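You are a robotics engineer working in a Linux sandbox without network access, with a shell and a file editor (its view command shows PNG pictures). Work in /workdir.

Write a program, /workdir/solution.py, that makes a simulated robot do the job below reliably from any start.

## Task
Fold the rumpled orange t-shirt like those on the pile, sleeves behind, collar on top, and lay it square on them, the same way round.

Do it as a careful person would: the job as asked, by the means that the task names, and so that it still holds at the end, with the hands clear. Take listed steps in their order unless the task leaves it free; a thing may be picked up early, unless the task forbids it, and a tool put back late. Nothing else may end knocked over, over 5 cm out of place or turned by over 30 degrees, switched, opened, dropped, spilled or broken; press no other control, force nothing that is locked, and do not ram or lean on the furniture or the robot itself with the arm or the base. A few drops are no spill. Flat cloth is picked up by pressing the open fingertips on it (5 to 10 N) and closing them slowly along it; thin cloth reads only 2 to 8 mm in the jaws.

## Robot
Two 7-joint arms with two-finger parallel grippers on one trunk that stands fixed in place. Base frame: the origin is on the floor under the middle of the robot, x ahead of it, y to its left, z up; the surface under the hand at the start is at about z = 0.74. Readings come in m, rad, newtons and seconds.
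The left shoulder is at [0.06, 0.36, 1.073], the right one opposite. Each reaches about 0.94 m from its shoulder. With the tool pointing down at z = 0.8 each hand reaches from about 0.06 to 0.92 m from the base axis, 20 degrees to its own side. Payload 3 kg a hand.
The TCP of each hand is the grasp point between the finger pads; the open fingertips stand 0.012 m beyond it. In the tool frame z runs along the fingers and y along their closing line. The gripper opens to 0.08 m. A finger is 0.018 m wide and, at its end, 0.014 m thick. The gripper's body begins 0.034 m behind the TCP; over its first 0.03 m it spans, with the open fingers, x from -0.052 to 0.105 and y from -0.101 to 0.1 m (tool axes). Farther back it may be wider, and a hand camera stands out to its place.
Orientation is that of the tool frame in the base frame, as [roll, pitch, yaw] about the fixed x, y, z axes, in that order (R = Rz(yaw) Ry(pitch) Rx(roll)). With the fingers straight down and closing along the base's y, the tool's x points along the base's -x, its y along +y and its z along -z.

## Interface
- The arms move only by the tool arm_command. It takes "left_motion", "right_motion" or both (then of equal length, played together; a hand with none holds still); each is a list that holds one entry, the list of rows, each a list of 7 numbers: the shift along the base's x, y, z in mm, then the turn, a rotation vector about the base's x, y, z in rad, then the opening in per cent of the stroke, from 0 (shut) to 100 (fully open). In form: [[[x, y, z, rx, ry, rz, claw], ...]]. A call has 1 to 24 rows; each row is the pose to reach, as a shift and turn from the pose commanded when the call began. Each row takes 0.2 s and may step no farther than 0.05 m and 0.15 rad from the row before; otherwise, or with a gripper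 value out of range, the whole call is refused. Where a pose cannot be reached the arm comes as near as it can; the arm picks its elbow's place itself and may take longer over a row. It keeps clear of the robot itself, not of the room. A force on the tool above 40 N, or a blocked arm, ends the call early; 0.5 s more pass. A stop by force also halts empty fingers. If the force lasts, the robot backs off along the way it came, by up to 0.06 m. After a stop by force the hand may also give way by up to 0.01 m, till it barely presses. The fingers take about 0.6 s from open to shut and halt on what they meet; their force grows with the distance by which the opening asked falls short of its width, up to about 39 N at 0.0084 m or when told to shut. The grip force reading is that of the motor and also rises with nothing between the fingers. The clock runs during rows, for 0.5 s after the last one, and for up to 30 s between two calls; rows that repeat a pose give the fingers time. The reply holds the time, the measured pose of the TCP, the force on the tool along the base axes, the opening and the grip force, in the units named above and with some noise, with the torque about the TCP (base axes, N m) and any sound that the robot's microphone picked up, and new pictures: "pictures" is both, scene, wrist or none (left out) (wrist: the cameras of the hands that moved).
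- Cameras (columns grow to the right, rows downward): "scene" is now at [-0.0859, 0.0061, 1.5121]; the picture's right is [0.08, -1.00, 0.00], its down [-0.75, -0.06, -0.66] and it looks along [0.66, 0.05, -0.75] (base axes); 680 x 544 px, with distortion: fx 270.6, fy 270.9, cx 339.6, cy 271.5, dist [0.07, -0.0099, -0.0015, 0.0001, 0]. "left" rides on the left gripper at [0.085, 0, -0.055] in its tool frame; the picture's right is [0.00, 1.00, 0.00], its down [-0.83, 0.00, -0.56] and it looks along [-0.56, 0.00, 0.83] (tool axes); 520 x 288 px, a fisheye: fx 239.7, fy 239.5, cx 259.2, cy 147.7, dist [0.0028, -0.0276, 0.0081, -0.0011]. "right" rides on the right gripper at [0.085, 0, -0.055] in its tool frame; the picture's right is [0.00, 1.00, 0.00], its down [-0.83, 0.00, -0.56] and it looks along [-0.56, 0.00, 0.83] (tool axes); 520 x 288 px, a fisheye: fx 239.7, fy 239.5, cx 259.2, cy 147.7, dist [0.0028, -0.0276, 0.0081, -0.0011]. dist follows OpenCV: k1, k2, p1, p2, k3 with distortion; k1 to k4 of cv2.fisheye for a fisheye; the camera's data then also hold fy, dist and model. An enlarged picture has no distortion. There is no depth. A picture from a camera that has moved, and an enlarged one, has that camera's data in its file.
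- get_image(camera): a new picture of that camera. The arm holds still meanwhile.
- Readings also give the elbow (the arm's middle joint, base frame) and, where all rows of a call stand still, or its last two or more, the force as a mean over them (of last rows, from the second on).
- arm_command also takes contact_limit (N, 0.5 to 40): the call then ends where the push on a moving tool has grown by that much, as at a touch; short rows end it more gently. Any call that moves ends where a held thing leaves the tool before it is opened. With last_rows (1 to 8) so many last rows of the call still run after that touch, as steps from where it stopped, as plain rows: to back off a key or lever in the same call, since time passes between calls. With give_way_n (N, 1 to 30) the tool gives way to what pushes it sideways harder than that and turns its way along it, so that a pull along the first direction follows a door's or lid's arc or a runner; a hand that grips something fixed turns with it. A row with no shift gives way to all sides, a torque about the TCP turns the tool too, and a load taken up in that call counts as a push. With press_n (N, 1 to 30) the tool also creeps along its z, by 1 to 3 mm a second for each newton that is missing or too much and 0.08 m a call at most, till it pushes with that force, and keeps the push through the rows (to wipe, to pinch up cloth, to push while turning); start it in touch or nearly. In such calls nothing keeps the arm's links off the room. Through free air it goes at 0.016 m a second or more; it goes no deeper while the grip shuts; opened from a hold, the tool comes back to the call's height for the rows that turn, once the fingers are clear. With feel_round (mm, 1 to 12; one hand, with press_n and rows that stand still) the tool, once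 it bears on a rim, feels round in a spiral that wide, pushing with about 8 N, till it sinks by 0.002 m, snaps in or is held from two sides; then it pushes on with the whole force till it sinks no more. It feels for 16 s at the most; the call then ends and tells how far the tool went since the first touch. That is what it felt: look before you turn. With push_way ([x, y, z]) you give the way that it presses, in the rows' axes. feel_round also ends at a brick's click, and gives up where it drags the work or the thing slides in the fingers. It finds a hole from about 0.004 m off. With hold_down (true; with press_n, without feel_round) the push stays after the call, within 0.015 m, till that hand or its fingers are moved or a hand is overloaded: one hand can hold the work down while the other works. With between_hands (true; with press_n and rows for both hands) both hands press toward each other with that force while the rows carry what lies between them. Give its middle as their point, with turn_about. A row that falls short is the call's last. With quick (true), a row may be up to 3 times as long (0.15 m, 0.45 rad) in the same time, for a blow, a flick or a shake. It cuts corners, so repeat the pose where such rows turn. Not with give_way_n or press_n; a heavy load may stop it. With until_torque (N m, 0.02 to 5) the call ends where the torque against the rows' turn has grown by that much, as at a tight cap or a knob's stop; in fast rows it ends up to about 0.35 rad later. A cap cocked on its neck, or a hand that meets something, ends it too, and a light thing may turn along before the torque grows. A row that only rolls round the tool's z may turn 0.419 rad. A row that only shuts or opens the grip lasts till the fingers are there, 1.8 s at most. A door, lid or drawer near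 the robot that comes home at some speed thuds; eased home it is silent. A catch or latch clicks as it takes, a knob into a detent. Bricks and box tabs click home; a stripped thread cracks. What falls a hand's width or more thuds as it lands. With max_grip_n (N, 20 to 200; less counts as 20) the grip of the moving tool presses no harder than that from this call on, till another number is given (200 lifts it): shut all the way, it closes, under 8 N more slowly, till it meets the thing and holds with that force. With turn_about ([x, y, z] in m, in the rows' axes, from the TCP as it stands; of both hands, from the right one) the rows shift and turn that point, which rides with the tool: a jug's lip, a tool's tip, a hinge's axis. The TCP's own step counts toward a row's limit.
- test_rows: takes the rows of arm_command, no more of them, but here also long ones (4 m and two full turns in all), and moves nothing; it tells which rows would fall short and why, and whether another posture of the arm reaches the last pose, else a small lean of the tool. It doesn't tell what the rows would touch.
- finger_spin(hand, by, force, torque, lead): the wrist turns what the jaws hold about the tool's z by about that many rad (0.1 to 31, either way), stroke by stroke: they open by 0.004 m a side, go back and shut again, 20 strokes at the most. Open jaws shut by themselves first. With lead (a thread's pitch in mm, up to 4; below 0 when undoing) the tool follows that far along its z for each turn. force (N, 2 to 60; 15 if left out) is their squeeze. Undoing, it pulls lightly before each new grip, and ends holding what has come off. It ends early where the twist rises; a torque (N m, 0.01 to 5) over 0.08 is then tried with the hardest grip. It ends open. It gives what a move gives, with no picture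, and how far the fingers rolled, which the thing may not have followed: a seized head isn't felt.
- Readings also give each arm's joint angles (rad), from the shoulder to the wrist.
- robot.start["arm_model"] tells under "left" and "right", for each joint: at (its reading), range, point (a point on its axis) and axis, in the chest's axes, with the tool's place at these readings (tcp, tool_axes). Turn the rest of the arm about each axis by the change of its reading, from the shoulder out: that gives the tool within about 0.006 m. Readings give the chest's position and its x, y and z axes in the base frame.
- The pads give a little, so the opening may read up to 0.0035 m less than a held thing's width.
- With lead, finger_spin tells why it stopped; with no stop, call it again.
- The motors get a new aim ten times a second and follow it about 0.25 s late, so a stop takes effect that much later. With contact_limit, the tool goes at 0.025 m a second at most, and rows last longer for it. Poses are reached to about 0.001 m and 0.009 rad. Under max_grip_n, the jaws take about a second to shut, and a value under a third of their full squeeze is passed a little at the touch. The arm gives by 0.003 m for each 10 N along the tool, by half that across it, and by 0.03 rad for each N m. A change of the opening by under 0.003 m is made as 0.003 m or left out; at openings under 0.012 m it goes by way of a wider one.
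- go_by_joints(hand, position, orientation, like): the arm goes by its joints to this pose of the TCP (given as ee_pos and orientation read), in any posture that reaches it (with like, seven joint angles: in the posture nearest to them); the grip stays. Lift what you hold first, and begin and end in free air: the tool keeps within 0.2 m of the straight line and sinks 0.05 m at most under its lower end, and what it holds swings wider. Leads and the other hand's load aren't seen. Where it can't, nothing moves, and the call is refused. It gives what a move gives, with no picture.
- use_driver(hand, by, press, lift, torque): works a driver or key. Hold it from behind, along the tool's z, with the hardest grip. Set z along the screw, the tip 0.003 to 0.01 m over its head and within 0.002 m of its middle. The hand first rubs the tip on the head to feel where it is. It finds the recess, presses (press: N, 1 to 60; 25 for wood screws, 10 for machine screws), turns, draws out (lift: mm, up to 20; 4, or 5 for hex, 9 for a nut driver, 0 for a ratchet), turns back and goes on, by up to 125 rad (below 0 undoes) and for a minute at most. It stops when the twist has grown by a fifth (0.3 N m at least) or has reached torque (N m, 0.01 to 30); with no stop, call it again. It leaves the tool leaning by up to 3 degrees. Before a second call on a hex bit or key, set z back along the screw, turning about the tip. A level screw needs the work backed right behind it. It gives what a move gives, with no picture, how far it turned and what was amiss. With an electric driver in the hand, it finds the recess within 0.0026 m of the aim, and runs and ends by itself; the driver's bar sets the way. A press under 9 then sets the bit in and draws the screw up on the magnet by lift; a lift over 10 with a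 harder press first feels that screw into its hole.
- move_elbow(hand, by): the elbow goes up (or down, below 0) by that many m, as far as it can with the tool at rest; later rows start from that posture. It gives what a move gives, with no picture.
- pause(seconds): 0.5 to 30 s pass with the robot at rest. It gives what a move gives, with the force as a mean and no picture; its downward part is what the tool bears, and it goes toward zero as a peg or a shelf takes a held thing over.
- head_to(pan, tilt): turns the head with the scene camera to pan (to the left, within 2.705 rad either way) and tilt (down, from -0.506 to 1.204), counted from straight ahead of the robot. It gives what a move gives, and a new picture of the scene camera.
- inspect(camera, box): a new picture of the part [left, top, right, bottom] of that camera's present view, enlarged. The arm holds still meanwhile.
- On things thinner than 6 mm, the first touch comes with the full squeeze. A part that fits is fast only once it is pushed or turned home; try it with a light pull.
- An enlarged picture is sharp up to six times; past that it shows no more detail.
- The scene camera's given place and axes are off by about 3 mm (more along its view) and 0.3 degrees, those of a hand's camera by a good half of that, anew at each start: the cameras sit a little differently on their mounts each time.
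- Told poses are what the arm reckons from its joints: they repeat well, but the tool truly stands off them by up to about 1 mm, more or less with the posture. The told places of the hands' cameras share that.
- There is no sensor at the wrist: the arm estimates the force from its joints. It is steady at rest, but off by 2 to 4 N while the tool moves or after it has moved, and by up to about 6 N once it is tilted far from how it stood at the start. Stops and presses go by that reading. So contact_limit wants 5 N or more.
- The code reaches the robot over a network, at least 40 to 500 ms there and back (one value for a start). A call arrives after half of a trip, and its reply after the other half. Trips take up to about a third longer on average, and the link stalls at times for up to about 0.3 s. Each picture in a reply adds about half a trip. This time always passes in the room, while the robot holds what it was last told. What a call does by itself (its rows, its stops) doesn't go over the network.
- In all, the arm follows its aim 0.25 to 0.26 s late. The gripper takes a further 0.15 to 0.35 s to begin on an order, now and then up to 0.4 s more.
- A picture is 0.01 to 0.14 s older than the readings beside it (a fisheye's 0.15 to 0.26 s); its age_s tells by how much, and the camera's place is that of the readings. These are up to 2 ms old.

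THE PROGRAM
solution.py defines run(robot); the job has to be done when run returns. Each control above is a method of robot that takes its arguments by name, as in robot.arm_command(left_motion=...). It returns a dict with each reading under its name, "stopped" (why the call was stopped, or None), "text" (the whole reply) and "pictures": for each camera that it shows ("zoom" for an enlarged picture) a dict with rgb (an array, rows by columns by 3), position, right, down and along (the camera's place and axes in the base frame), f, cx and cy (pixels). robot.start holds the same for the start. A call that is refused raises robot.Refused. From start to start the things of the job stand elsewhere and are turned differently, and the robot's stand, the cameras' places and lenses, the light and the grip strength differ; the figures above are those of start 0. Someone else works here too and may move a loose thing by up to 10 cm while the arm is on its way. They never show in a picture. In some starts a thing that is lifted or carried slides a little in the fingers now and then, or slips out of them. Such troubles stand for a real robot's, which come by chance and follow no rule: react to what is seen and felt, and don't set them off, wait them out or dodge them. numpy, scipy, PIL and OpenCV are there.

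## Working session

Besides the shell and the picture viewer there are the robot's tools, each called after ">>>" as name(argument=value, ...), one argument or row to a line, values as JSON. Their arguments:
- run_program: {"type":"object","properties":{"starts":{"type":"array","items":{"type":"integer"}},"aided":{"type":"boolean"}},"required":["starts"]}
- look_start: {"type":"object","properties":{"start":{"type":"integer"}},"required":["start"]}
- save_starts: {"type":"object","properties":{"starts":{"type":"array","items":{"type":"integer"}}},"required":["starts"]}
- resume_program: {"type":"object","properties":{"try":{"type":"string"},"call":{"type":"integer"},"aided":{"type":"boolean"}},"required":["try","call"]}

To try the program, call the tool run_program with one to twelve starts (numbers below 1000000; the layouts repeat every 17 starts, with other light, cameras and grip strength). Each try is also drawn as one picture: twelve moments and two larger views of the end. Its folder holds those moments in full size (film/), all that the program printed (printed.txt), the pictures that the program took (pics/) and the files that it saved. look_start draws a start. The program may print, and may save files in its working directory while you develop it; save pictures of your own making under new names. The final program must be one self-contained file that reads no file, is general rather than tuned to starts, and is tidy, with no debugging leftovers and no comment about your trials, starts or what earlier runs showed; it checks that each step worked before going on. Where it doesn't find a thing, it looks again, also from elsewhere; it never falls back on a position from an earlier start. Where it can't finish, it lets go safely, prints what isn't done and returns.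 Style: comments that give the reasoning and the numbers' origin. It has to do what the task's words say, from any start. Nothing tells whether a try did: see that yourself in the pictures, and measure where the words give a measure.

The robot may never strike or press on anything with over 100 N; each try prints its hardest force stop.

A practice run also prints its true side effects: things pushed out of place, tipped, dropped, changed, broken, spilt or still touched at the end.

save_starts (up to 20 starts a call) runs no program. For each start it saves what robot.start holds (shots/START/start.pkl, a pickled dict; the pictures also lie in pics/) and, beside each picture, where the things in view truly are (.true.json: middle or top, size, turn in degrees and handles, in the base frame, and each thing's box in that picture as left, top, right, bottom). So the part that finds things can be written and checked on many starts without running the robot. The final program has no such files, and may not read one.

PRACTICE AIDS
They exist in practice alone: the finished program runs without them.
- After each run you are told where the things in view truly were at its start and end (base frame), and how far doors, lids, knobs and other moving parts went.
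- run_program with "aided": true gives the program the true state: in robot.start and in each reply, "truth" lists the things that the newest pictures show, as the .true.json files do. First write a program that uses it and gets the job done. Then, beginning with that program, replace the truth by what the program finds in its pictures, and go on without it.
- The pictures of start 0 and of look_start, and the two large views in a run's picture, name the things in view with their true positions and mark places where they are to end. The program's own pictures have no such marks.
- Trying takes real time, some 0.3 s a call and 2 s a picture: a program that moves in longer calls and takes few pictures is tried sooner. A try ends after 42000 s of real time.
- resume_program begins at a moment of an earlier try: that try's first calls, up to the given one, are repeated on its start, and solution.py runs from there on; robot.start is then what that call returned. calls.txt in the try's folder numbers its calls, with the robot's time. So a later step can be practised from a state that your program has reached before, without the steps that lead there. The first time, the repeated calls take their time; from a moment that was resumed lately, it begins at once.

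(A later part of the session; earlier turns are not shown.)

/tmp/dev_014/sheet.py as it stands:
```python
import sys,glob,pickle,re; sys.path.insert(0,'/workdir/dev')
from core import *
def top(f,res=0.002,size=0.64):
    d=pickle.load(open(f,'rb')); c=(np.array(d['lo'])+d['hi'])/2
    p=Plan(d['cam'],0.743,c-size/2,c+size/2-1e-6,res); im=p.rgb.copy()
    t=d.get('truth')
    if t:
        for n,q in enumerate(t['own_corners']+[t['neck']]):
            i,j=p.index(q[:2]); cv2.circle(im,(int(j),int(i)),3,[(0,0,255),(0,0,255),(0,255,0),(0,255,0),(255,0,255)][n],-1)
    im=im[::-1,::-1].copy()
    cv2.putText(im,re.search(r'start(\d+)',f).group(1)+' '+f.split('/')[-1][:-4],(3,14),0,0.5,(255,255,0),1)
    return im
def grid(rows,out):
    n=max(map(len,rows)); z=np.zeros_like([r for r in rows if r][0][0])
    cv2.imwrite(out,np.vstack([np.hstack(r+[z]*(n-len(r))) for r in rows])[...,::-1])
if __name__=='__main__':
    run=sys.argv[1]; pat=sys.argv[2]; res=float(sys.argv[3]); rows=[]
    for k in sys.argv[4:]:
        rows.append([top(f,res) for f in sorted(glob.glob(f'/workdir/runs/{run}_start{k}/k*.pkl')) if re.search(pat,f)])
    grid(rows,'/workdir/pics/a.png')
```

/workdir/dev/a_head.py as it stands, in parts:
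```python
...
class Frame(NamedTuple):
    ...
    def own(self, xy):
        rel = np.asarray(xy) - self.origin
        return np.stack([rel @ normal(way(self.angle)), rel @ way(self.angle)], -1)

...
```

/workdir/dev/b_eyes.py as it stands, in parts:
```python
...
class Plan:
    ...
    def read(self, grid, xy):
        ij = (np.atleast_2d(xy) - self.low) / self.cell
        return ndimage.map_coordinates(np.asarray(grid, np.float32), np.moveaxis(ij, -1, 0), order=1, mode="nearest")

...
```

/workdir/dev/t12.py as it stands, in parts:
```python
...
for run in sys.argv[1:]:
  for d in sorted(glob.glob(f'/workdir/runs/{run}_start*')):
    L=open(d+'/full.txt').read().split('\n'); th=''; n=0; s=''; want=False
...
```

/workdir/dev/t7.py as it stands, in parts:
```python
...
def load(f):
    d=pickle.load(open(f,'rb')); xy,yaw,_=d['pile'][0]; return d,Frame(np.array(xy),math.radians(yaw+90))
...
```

View /workdir/pics/a.png

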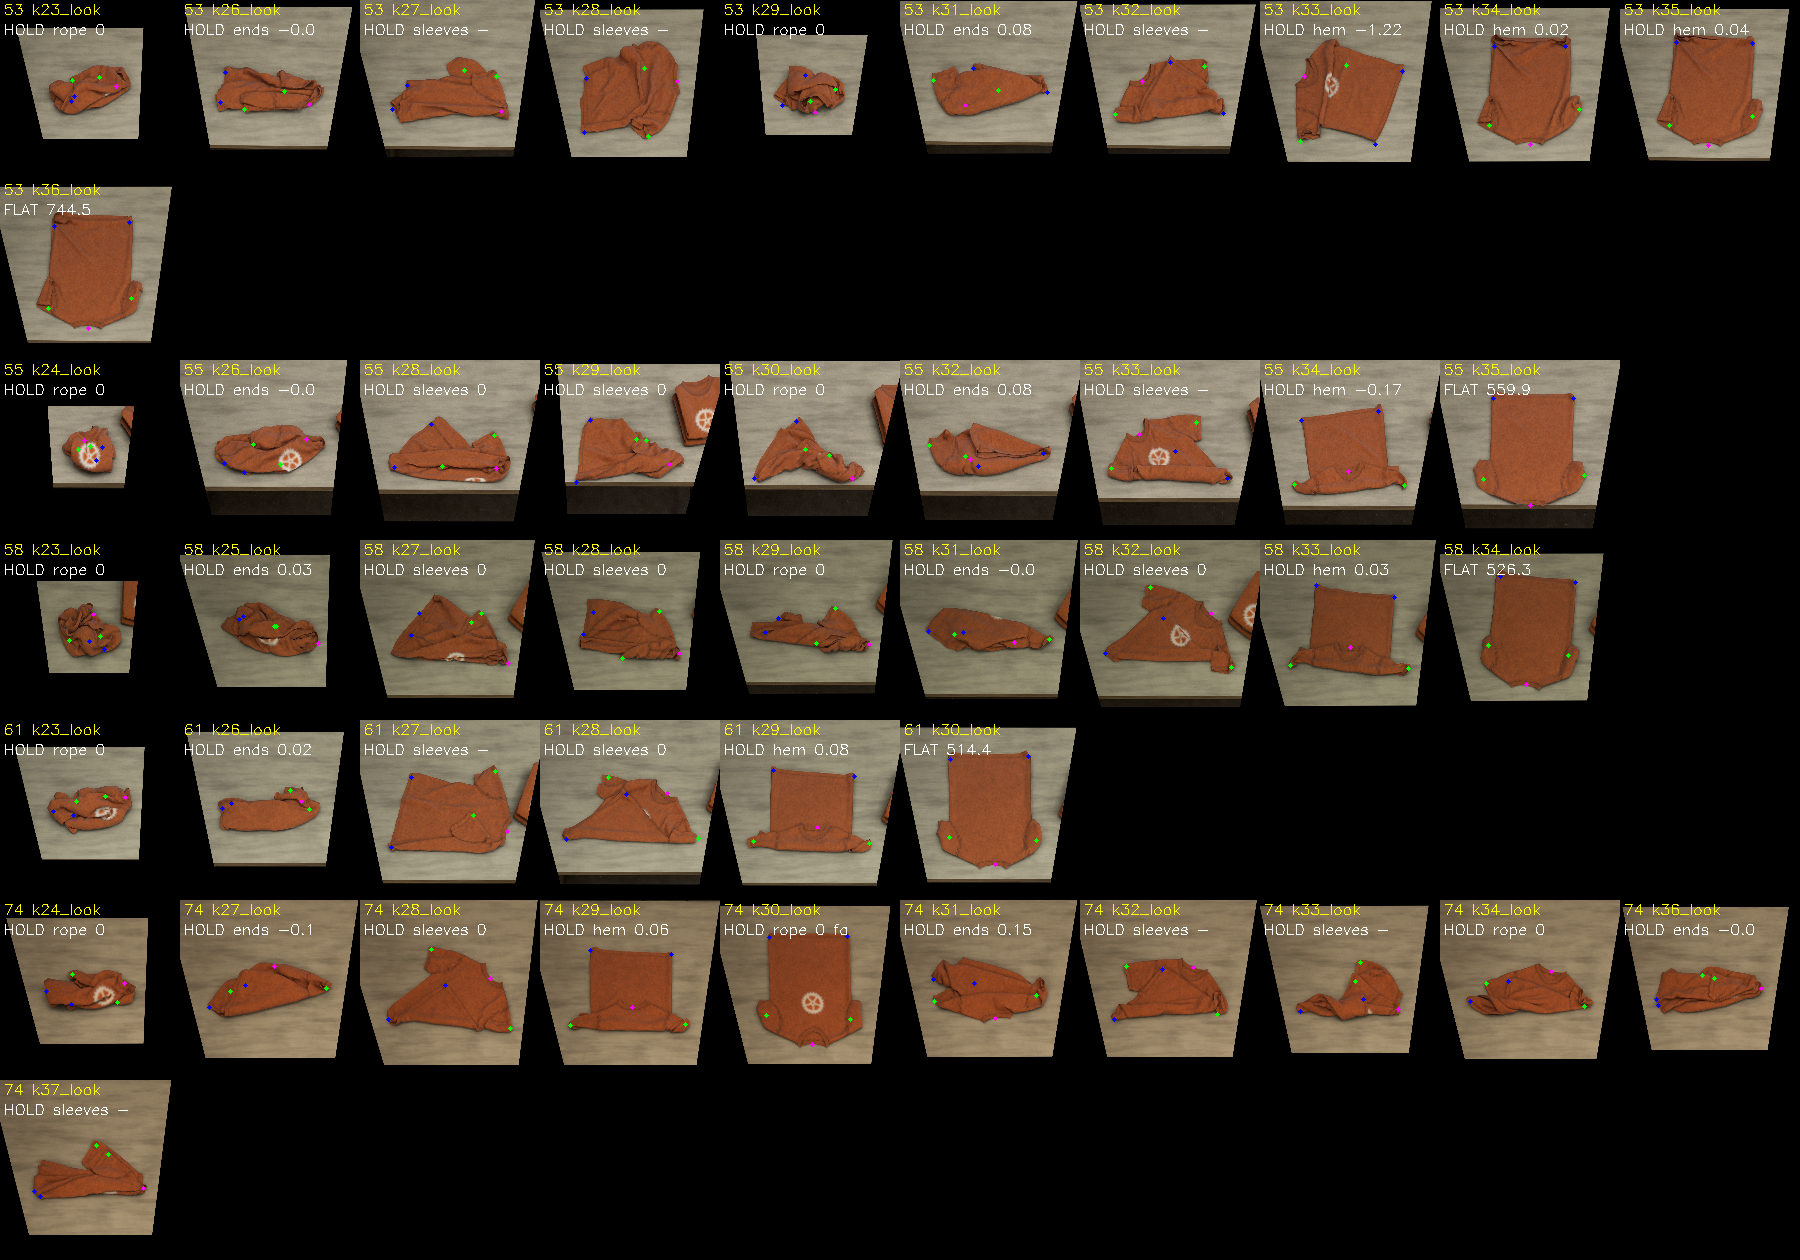

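```bash
cd /workdir; for k in 51 52 53 55 56 57 58 65 74; do echo "== $k"; grep -E "^(REL (hang|drawn|landed|end)|folded|laid|lower end)" runs/035_start$k/full.txt | head -11 | sed 's/top 0\.[0-9]* \[(.*//; s/\[(\[.*//' | cut -c1-200; done
```

```text
== 51
folded [ 0.526 -0.429] 31.8 [0.182 0.214] top 0.776 print [ 0.001 -0.055] fill 0.97 shading 0.027 
folded [ 0.526 -0.429] 32.3 [0.183 0.214] top 0.776 print [ 0.001 -0.056] fill 0.971 shading 0.027 
folded [ 0.471 -0.351] 33.9 [0.183 0.216] top 0.774 print [ 0.001 -0.055] fill 0.956 shading 0.027 
lower end -0.021 width 0.147 z 0.039
lower end -0.012 width 0.141 z 0.033
REL hang [(-0.005, 0.115, 0.032), (-0.045, 0.123, 0.0), (-0.084, 0.111, 0.284), (0.106, 0.118, 0.32), (-0.001, 0.069, 0.403)] top 1.207 
REL drawn [(0.009, 0.075, 0.022), (-0.055, 0.1, 0.013), (-0.087, -0.09, 0.083), (0.1, -0.084, 0.12), (-0.005, -0.131, 0.209)] top 1.01 
REL landed [(0.011, 0.074, 0.019), (-0.058, 0.098, 0.014), (-0.075, -0.037, 0.013), (0.073, 0.015, 0.009), (-0.011, 0.049, 0.023)] 
REL end [(0.009, 0.075, 0.017), (-0.054, 0.102, 0.011), (-0.074, -0.037, 0.014), (0.073, 0.014, 0.01), (-0.0, 0.09, 0.012)] 
folded [ 0.469 -0.352] 32.8 [0.189 0.205] top 0.811 print [ 0.005 -0.058] fill 0.981 shading 0.039 
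laid low [-0.095 -0.104] high [0.096 0.099] shift [ 0.006 -0.005] top 0.037 out 0.006 [-0.095  0.06 ] shading 0.039 0.027
== 52
folded [ 0.407 -0.373] 32.5 [0.182 0.214] top 0.776 print [-0.001 -0.056] fill 0.97 shading 0.028 
folded [ 0.407 -0.373] 32.8 [0.182 0.215] top 0.776 print [-0.    -0.056] fill 0.971 shading 0.028 
lower end -0.015 width 0.14 z 0.029
lower end -0.011 width 0.134 z 0.028
REL hang [(0.011, 0.142, 0.032), (-0.029, 0.094, 0.006), (-0.105, 0.109, 0.29), (0.118, 0.088, 0.315), (0.014, 0.071, 0.422)] top 1.219 
REL drawn [(0.013, 0.068, 0.015), (-0.028, 0.07, 0.016), (-0.103, -0.087, 0.09), (0.113, -0.11, 0.115), (0.01, -0.125, 0.228)] top 1.027 
REL landed [(0.014, 0.066, 0.016), (-0.029, 0.07, 0.015), (-0.074, -0.02, 0.004), (0.094, 0.011, 0.013), (0.004, 0.062, 0.036)] 
REL end [(0.015, 0.067, 0.013), (-0.029, 0.07, 0.014), (-0.074, -0.02, 0.005), (0.094, 0.01, 0.012), (0.006, 0.078, 0.007)] 
folded [ 0.399 -0.379] 33.1 [0.198 0.217] top 0.807 print [ 0.011 -0.053] fill 0.936 shading 0.035 
laid low [-0.099 -0.119] high [0.099 0.098] shift [ 0.011 -0.008] top 0.031 out 0.014 [-0.099  0.057] shading 0.035 0.028
folded [ 0.398 -0.379] 33.2 [0.196 0.216] top 0.807 print [ 0.011 -0.053] fill 0.941 shading 0.036 
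== 53
folded [ 0.584 -0.48 ] -30.8 [0.182 0.215] top 0.775 print [ 0.    -0.056] fill 0.972 shading 0.028 
folded [ 0.583 -0.48 ] -30.1 [0.183 0.215] top 0.775 print [ 0.001 -0.056] fill 0.968 shading 0.028 
folded [ 0.587 -0.256] 34.3 [0.181 0.214] top 0.776 print [ 0.003 -0.055] fill 0.963 shading 0.028 
lower end -0.012 width 0.131 z 0.052
lower end -0.008 width 0.131 z 0.056
REL hang [(0.029, 0.105, 0.037), (-0.006, 0.114, 0.03), (-0.096, 0.112, 0.323), (0.122, 0.107, 0.334), (0.01, 0.048, 0.418)] top 1.213 
REL drawn [(0.042, 0.069, 0.014), (-0.022, 0.077, 0.011), (-0.093, -0.093, 0.12), (0.113, -0.096, 0.132), (0.005, -0.149, 0.232)] top 1.028 
REL landed [(0.043, 0.069, 0.008), (-0.022, 0.077, 0.01), (-0.078, 0.041, 0.002), (0.077, 0.046, 0.008), (0.001, 0.05, 0.048)] 
REL end [(0.046, 0.07, 0.007), (-0.02, 0.078, 0.01), (-0.078, 0.041, 0.004), (0.08, 0.046, 0.01), (0.006, 0.104, 0.001)] 
folded [ 0.582 -0.248] 32.2 [0.222 0.218] top 0.805 print [ 0.001 -0.047] fill 0.917 shading 0.026 
laid low [-0.105 -0.107] high [0.117 0.111] shift [0.009 0.009] top 0.029 out 0.021 [0.117 0.088] shading 0.026 0.028
== 55
folded [ 0.701 -0.418] 15.5 [0.183 0.218] top 0.777 print [ 0.001 -0.051] fill 0.967 shading 0.026 
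folded [ 0.701 -0.416] 16.0 [0.182 0.218] top 0.777 print [ 0.    -0.052] fill 0.974 shading 0.026 
folded [ 0.646 -0.275] 30.9 [0.182 0.215] top 0.778 print [ 0.001 -0.055] fill 0.958 shading 0.027 
lower end -0.005 width 0.119 z 0.052
lower end -0.002 width 0.119 z 0.06
REL hang [(0.035, 0.144, 0.05), (-0.014, 0.123, 0.034), (-0.071, 0.115, 0.338), (0.055, 0.095, 0.331), (-0.002, 0.06, 0.412)] top 1.215 
REL drawn [(0.042, 0.07, 0.014), (-0.039, 0.079, 0.018), (-0.082, -0.099, 0.136), (0.056, -0.109, 0.132), (-0.0, -0.141, 0.222)] top 1.016 
REL landed [(0.045, 0.071, 0.008), (-0.038, 0.08, 0.013), (-0.039, 0.044, 0.007), (0.085, 0.001, 0.005), (-0.003, 0.047, 0.034)] 
REL end [(0.046, 0.069, 0.006), (-0.037, 0.081, 0.011), (-0.04, 0.044, 0.009), (0.085, -0.001, 0.005), (0.006, 0.091, 0.014)] 
folded [ 0.646 -0.279] 32.6 [0.195 0.203] top 0.819 print [ 0.018 -0.051] fill 0.932 shading 0.044 
laid low [-0.099 -0.103] high [0.096 0.101] shift [0.012 0.002] top 0.041 out 0.014 [-0.099  0.068] shading 0.044 0.027
== 56
folded [ 0.583 -0.505] -22.7 [0.182 0.214] top 0.777 print [ 0.001 -0.056] fill 0.971 shading 0.028 
folded [ 0.583 -0.504] -22.7 [0.183 0.214] top 0.776 print [ 0.    -0.055] fill 0.971 shading 0.029 
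folded [ 0.564 -0.279] 34.4 [0.181 0.215] top 0.777 print [ 0.    -0.055] fill 0.963 shading 0.029 
lower end -0.008 width 0.138 z 0.035
lower end -0.004 width 0.136 z 0.041
REL hang [(0.02, 0.132, 0.032), (-0.03, 0.102, 0.009), (-0.097, 0.111, 0.298), (0.116, 0.087, 0.32), (-0.001, 0.065, 0.414)] top 1.209 
REL drawn [(0.019, 0.069, 0.01), (-0.049, 0.072, 0.016), (-0.104, -0.097, 0.097), (0.111, -0.104, 0.119), (-0.001, -0.135, 0.22)] top 1.012 
REL landed [(0.019, 0.069, 0.009), (-0.051, 0.072, 0.01), (-0.054, -0.005, 0.008), (0.09, 0.016, 0.006), (-0.004, 0.048, 0.029)] 
REL end [(0.018, 0.069, 0.009), (-0.051, 0.072, 0.009), (-0.054, -0.005, 0.009), (0.091, 0.016, 0.007), (-0.002, 0.092, 0.004)] 
folded [ 0.559 -0.283] 34.5 [0.195 0.219] top 0.806 print [ 0.007 -0.051] fill 0.967 shading 0.034 
laid low [-0.098 -0.116] high [0.098 0.103] shift [ 0.006 -0.003] top 0.029 out 0.011 [-0.098 -0.071] shading 0.034 0.029
== 57
folded [ 0.464 -0.195] -9.4 [0.182 0.214] top 0.771 print [-0.    -0.056] fill 0.972 shading 0.028 
folded [ 0.433 -0.376] -10.0 [0.183 0.215] top 0.77 print [ 0.001 -0.056] fill 0.968 shading 0.027 
folded [ 0.433 -0.376] -9.8 [0.182 0.215] top 0.77 print [ 0.001 -0.056] fill 0.968 shading 0.027 
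folded [ 0.461 -0.2  ] -8.0 [0.182 0.214] top 0.771 print [ 0.001 -0.055] fill 0.96 shading 0.028 
lower end -0.0 width 0.136 z 0.041
lower end 0.001 width 0.134 z 0.038
REL hang [(0.008, 0.104, 0.016), (-0.003, 0.101, 0.018), (-0.096, 0.112, 0.323), (0.059, 0.1, 0.294), (-0.005, 0.075, 0.412)] top 1.199 
REL drawn [(0.028, 0.078, 0.01), (-0.024, 0.07, 0.018), (-0.095, -0.097, 0.12), (0.058, -0.112, 0.097), (-0.005, -0.127, 0.218)] top 1.005 
REL landed [(0.029, 0.078, 0.01), (-0.021, 0.072, 0.009), (-0.069, 0.021, 0.007), (0.077, -0.014, 0.009), (-0.005, 0.058, 0.026)] 
REL end [(0.029, 0.078, 0.01), (-0.02, 0.072, 0.01), (-0.069, 0.02, 0.009), (0.077, -0.014, 0.009), (0.005, 0.089, 0.008)] 
folded [ 0.453 -0.204] -7.2 [0.193 0.212] top 0.804 print [ 0.013 -0.054] fill 0.937 shading 0.029 
== 58
folded [ 0.614 -0.275] -33.3 [0.182 0.215] top 0.773 print [ 0.    -0.056] fill 0.97 shading 0.03 
folded [ 0.613 -0.275] -33.2 [0.183 0.216] top 0.772 print [ 0.    -0.056] fill 0.971 shading 0.03 
folded [ 0.646 -0.185] -5.0 [0.181 0.215] top 0.775 print [ 0.    -0.055] fill 0.967 shading 0.03 
lower end -0.028 width 0.154 z 0.049
lower end -0.021 width 0.145 z 0.049
REL hang [(0.048, 0.13, 0.037), (-0.019, 0.138, 0.027), (-0.071, 0.132, 0.328), (0.14, 0.079, 0.33), (0.023, 0.066, 0.419)] top 1.211 
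REL drawn [(0.038, 0.078, 0.012), (-0.025, 0.083, 0.012), (-0.076, -0.071, 0.13), (0.126, -0.103, 0.117), (0.016, -0.13, 0.23)] top 1.028 
REL landed [(0.036, 0.077, 0.008), (-0.023, 0.083, 0.01), (-0.055, 0.027, 0.005), (0.099, 0.029, 0.016), (0.004, 0.046, 0.031)] 
REL end [(0.035, 0.078, 0.009), (-0.023, 0.083, 0.009), (-0.055, 0.028, 0.006), (0.106, 0.027, 0.0), (0.031, 0.108, 0.001)] 
folded [ 0.642 -0.171] -3.0 [0.213 0.217] top 0.809 print [ 0.006 -0.035] fill 0.944 shading 0.027 
laid low [-0.091 -0.112] high [0.123 0.105] shift [0.018 0.016] top 0.034 out 0.023 [0.123 0.084] shading 0.027 0.03
== 65
folded [ 0.455 -0.356] -24.6 [0.182 0.214] top 0.774 print [ 0.001 -0.056] fill 0.973 shading 0.027 
folded [ 0.455 -0.356] -24.5 [0.182 0.213] top 0.774 print [ 0.001 -0.055] fill 0.973 shading 0.027 
folded [ 0.471 -0.282] -1.5 [0.18  0.213] top 0.775 print [ 0.001 -0.055] fill 0.962 shading 0.028 
lower end -0.015 width 0.142 z 0.033
lower end -0.009 width 0.138 z 0.039
REL hang [(0.004, 0.09, 0.031), (-0.013, 0.101, 0.015), (-0.059, 0.132, 0.303), (0.116, 0.105, 0.323), (0.015, 0.067, 0.417)] top 1.213 
REL drawn [(0.003, 0.071, 0.009), (-0.018, 0.077, 0.014), (-0.071, -0.078, 0.102), (0.106, -0.09, 0.122), (0.011, -0.131, 0.225)] top 1.02 
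REL landed [(0.003, 0.071, 0.009), (-0.02, 0.076, 0.014), (-0.047, -0.015, 0.015), (0.084, 0.019, 0.006), (0.009, 0.057, 0.034)] 
REL end [(0.003, 0.071, 0.01), (-0.018, 0.077, 0.013), (-0.044, -0.018, 0.015), (0.083, 0.019, 0.009), (0.01, 0.088, 0.007)] 
folded [ 0.463 -0.28 ] -2.7 [0.202 0.211] top 0.808 print [ 0.01  -0.052] fill 0.932 shading 0.031 
laid low [-0.1   -0.113] high [0.101 0.099] shift [ 0.012 -0.004] top 0.033 out 0.016 [-0.1    0.065] shading 0.031 0.028
== 74
folded [ 0.463 -0.197] -9.4 [0.182 0.214] top 0.776 print [-0.001 -0.056] fill 0.973 shading 0.028 
folded [ 0.432 -0.38 ] -9.4 [0.182 0.213] top 0.776 print [ 0.    -0.055] fill 0.974 shading 0.028 
folded [ 0.432 -0.38 ] -9.3 [0.183 0.214] top 0.775 print [ 0.001 -0.055] fill 0.972 shading 0.028 
folded [ 0.457 -0.205] -7.4 [0.183 0.215] top 0.775 print [ 0.    -0.056] fill 0.96 shading 0.029 
lower end -0.018 width 0.14 z 0.031
lower end -0.012 width 0.133 z 0.036
REL hang [(0.031, 0.115, 0.025), (-0.011, 0.095, 0.016), (-0.105, 0.096, 0.298), (0.101, 0.09, 0.318), (0.012, 0.064, 0.425)] top 1.219 
REL drawn [(0.008, 0.074, 0.02), (-0.025, 0.08, 0.012), (-0.11, -0.113, 0.1), (0.087, -0.102, 0.117), (0.005, -0.132, 0.232)] top 1.03 
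REL landed [(0.008, 0.073, 0.014), (-0.027, 0.081, 0.013), (-0.079, -0.001, 0.0), (0.077, 0.022, 0.016), (0.001, 0.053, 0.038)] 
REL end [(0.009, 0.073, 0.014), (-0.025, 0.082, 0.012), (-0.08, -0.001, 0.001), (0.079, 0.021, 0.015), (0.01, 0.086, 0.005)] 
folded [ 0.452 -0.2  ] -8.0 [0.204 0.21 ] top 0.808 print [ 0.009 -0.052] fill 0.937 shading 0.029 
```

```bash
cd /workdir; python3 - <<'EOF'
import pickle,glob,json
f=sorted(glob.glob('runs/035_start57/k*_folded.pkl'))[-1]
d=pickle.load(open(f,'rb')); print(d['truth']); print(d['pile'])
g=glob.glob('shots/*/pics/*scene*.true.json')[:1]; print(g); print(open(g[0]).read()[:2500])
EOF
cat runs/035_start57/printed.txt | tail -20; python3 dev/t8.py 2>&1 | head -5; cat dev/t8.py
```

```text
{'name': 'orange t-shirt', 'centre': [0.446, -0.192, 0.795], 'corners': [[0.526, -0.306, 0.795], [0.553, -0.114, 0.784], [0.356, -0.095, 0.792], [0.34, -0.257, 0.8]], 'top_z': 0.817, 'own_corners': [[0.543, -0.178, 0.792], [0.532, -0.226, 0.792], [0.475, -0.268, 0.791], [0.457, -0.12, 0.791]], 'lies_open': 0.26, 'neck': [0.552, -0.202, 0.789]}
[([0.462, -0.198], -96.0, 0), ([0.46, -0.205], -98.0, 0)]
['shots/3/pics/000_scene.true.json']
{"time_s": 0.0, "things": [{"name": "orange t-shirt", "centre": [0.481, 0.085, 0.768], "corners": [[0.435, -0.025, 0.753], [0.592, 0.104, 0.751], [0.492, 0.211, 0.747], [0.385, 0.059, 0.778]], "top_z": 0.813, "own_corners": [[0.483, 0.02, 0.742], [0.558, 0.074, 0.742], [0.574, 0.111, 0.741], [0.416, 0.018, 0.741]], "lies_open": 0.2, "neck": [0.47, 0.186, 0.742], "box": [297, 250, 356, 296]}, {"name": "folded orange t-shirt", "centre": [0.452, -0.391, 0.771], "size": [0.189, 0.229, 0.021], "yaw": -104.0, "tilt": 0, "foot_top_z": [0.761, 0.782], "box": [431, 259, 485, 316]}, {"name": "folded orange t-shirt",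 "centre": [0.45, -0.39, 0.75], "size": [0.189, 0.229, 0.021], "yaw": -106.0, "tilt": 0, "foot_top_z": [0.738, 0.762], "box": [427, 264, 479, 320]}]}
import sys; sys.path.insert(0,'/workdir/dev')
from t7 import *
def creases(plan,frame,vmax=0.07,s1=0.002,s2=0.009):
    cloth=ndimage.binary_erosion(plan.orange,iterations=3).astype(np.float32)
    light=np.log(plan.rgb[...,0]+10.0)
    def blur(s): return ndimage.gaussian_filter(light*cloth,s/plan.cell)/np.maximum(ndimage.gaussian_filter(cloth,s/plan.cell),1e-3)
    hp=blur(s1)-blur(s2); uv=frame.own(plan.xy)
    zone=(cloth>0)&(abs(uv[...,0])<0.07)&(uv[...,1]>-0.085)&(uv[...,1]<vmax)
    return hp[zone]
for r in sys.argv[1:]:
  for dd in sorted(glob.glob(f'/workdir/runs/{r}*')):
    fs=sorted(glob.glob(dd+'/k*_folded.pkl'))
    if 'laid' not in open(dd+'/full.txt').read(): continue
    out=[]
    for f,z in ((fs[-1],0.8),(fs[-2],0.776)):
        d,fr=load(f)
        hs=[creases(Plan(c,z,fr.origin-0.17,fr.origin+0.17),fr) for c in d['cams']]
        h=np.concatenate(hs); out.append(f"rms {h.std():.3f} p1 {-np.percentile(h,1):.3f} p3 {-np.percentile(h,3):.3f}")
    d,fr=load(fs[-1]); t=d['truth']; n=fr.own(np.array(t['neck'][:2]))
    print(dd[-11:],f"n{n[0]*1000:4.0f},{n[1]*1000:4.0f} z{t['top_z']:.3f}",' | pile '.join(out))
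```

```bash
cd /workdir; cat > dev/t15.py <<'EOF'
# true extreme corners of every lay in the top slab's frame
import sys; sys.path.insert(0,'/workdir/dev')
from t7 import *
import re
for run in sys.argv[1:]:
  for dd in sorted(glob.glob(f'/workdir/runs/{run}_start*')):
    L=open(dd+'/full.txt').read().split('\n'); n=0; f=None
    for l in L:
        if l.startswith('REL end'): n+=1
        m=re.match(r'\s+keep (\d+) folded',l)
        if m: f=f'{dd}/k{int(m[1]):02d}_folded.pkl'
        if l.startswith('laid'):
            d,fr=load(f); t=d['truth']
            c=fr.own(np.array(t['corners'])[:,:2]); q=[c[np.argmax(c@s)] for s in ((1,1),(-1,1),(1,-1),(-1,-1))]
            nk=fr.own(np.array(t['neck'][:2]))
            print(dd.split('start')[-1],n,' '.join(f"({p[0]*1000:4.0f},{p[1]*1000:4.0f})" for p in q),f"w {1000*(q[0][0]-q[1][0]):.0f}/{1000*(q[2][0]-q[3][0]):.0f} neck({nk[0]*1000:3.0f},{nk[1]*1000:3.0f}) z {t['top_z']} open {t['lies_open']}",'|',re.sub(r'\s+',' ',l[5:])[:150])
EOF
python3 dev/t15.py 035 | awk '!s[$1" "$2]++'
```

```text
51 1 (  95,  88) ( -83,  98) (  96,-105) ( -90,-108) w 178/186 neck( -0, 90) z 0.825 open 0.27 | low [-0.095 -0.104] high [0.096 0.099] shift [ 0.006 -0.005] top 0.037 out 0.006 [-0.095 0.06 ] shading 0.039 0.027
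52 1 ( 102,  80) ( -97,  68) (  93,-119) ( -82,-121) w 198/175 neck(  6, 78) z 0.823 open 0.27 | low [-0.099 -0.119] high [0.099 0.098] shift [ 0.011 -0.008] top 0.031 out 0.014 [-0.099 0.057] shading 0.035 0.028
53 1 ( 119,  97) (-106,  85) ( 106,-109) ( -78,-111) w 225/185 neck(  6,104) z 0.812 open 0.31 | low [-0.105 -0.107] high [0.117 0.111] shift [0.009 0.009] top 0.029 out 0.021 [0.117 0.088] shading 0.026 0.028
53 2 ( 113,  98) ( -99,  99) (  91, -97) ( -96, -93) w 212/187 neck(  1,114) z 0.822 open 0.3 | low [-0.099 -0.101] high [0.109 0.118] shift [0.008 0.015] top 0.026 out 0.014 [0.109 0.093] shading 0.035 0.028
55 1 (  91,  82) ( -95,  81) (  72,-107) ( -88,-102) w 186/161 neck(  6, 91) z 0.83 open 0.26 | low [-0.099 -0.103] high [0.096 0.101] shift [0.012 0.002] top 0.041 out 0.014 [-0.099 0.068] shading 0.044 0.027
55 2 (  99,  83) (-102,  81) (  82,-111) ( -81,-113) w 201/163 neck(  7, 90) z 0.832 open 0.27 | low [-0.103 -0.11 ] high [0.098 0.098] shift [0.002 0.003] top 0.038 out 0.013 [-0.103 0.075] shading 0.037 0.027
56 1 (  98,  86) ( -98,  74) (  96,-113) ( -91,-119) w 197/188 neck( -2, 92) z 0.816 open 0.29 | low [-0.098 -0.116] high [0.098 0.103] shift [ 0.006 -0.003] top 0.029 out 0.011 [-0.098 -0.071] shading 0.034 0.029
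57 1 (  93,  81) (-102,  75) (  91,-118) ( -74,-114) w 195/165 neck(  5, 89) z 0.817 open 0.26 | low [-0.101 -0.114] high [0.092 0.099] shift [ 0.007 -0.007] top 0.033 out 0.013 [-0.101 0.07 ] shading 0.029 0.028
58 1 ( 128,  96) ( -81, 102) ( 111, -98) ( -73,-103) w 209/184 neck( 31,108) z 0.819 open 0.29 | low [-0.091 -0.112] high [0.123 0.105] shift [0.018 0.016] top 0.034 out 0.023 [0.123 0.084] shading 0.027 0.03
58 2 ( 100,  80) ( -91,  87) (  96, -98) (-100,-100) w 191/196 neck(  4, 63) z 0.834 open 0.25 | low [-0.099 -0.105] high [0.099 0.1 ] shift [0.006 0.007] top 0.028 out 0.011 [-0.099 -0.085] shading 0.063 0.03
61 1 (  88,  93) (-110,  72) (  96, -97) ( -92,-112) w 198/187 neck(-23, 90) z 0.829 open 0.27 | low [-0.109 -0.106] high [0.094 0.098] shift [-0.002 0.002] top 0.037 out 0.017 [-0.109 0.065] shading 0.07 0.029
61 2 (  72,  80) ( -99, 102) ( 116,-114) ( -87,-104) w 171/203 neck(-12, 85) z 0.832 open 0.28 | low [-0.1 -0.127] high [0.113 0.102] shift [-0.009 -0.014] top 0.03 out 0.026 [ 0.113 -0.078] shading 0.063 0.029
64 1 ( 111,  77) ( -71, 107) ( 111,-101) (-109,-119) w 182/220 neck( -2, 85) z 0.826 open 0.33 | low [-0.118 -0.116] high [0.113 0.102] shift [ 0.019 -0.01 ] top 0.026 out 0.038 [-0.118 -0.049] shading 0.029 0.028
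65 1 ( 106,  85) ( -98,  70) (  97,-111) ( -85,-102) w 204/182 neck( 10, 88) z 0.819 open 0.27 | low [-0.1 -0.113] high [0.101 0.099] shift [ 0.012 -0.004] top 0.033 out 0.016 [-0.1 0.065] shading 0.031 0.028
67 1 ( 101,  94) ( -87,  70) (  83,-106) (-133, -93) w 188/216 neck( -1, 93) z 0.832 open 0.3 | low [-0.127 -0.107] high [0.103 0.097] shift [ 0.006 -0.007] top 0.031 out 0.039 [-0.127 -0.076] shading 0.038 0.027
74 1 ( 107,  88) ( -97,  72) ( 101,-110) ( -75,-119) w 204/176 neck( 10, 86) z 0.82 open 0.27 | low [-0.099 -0.112] high [0.105 0.1 ] shift [ 0.013 -0.003] top 0.034 out 0.014 [-0.099 0.057] shading 0.029 0.029
```

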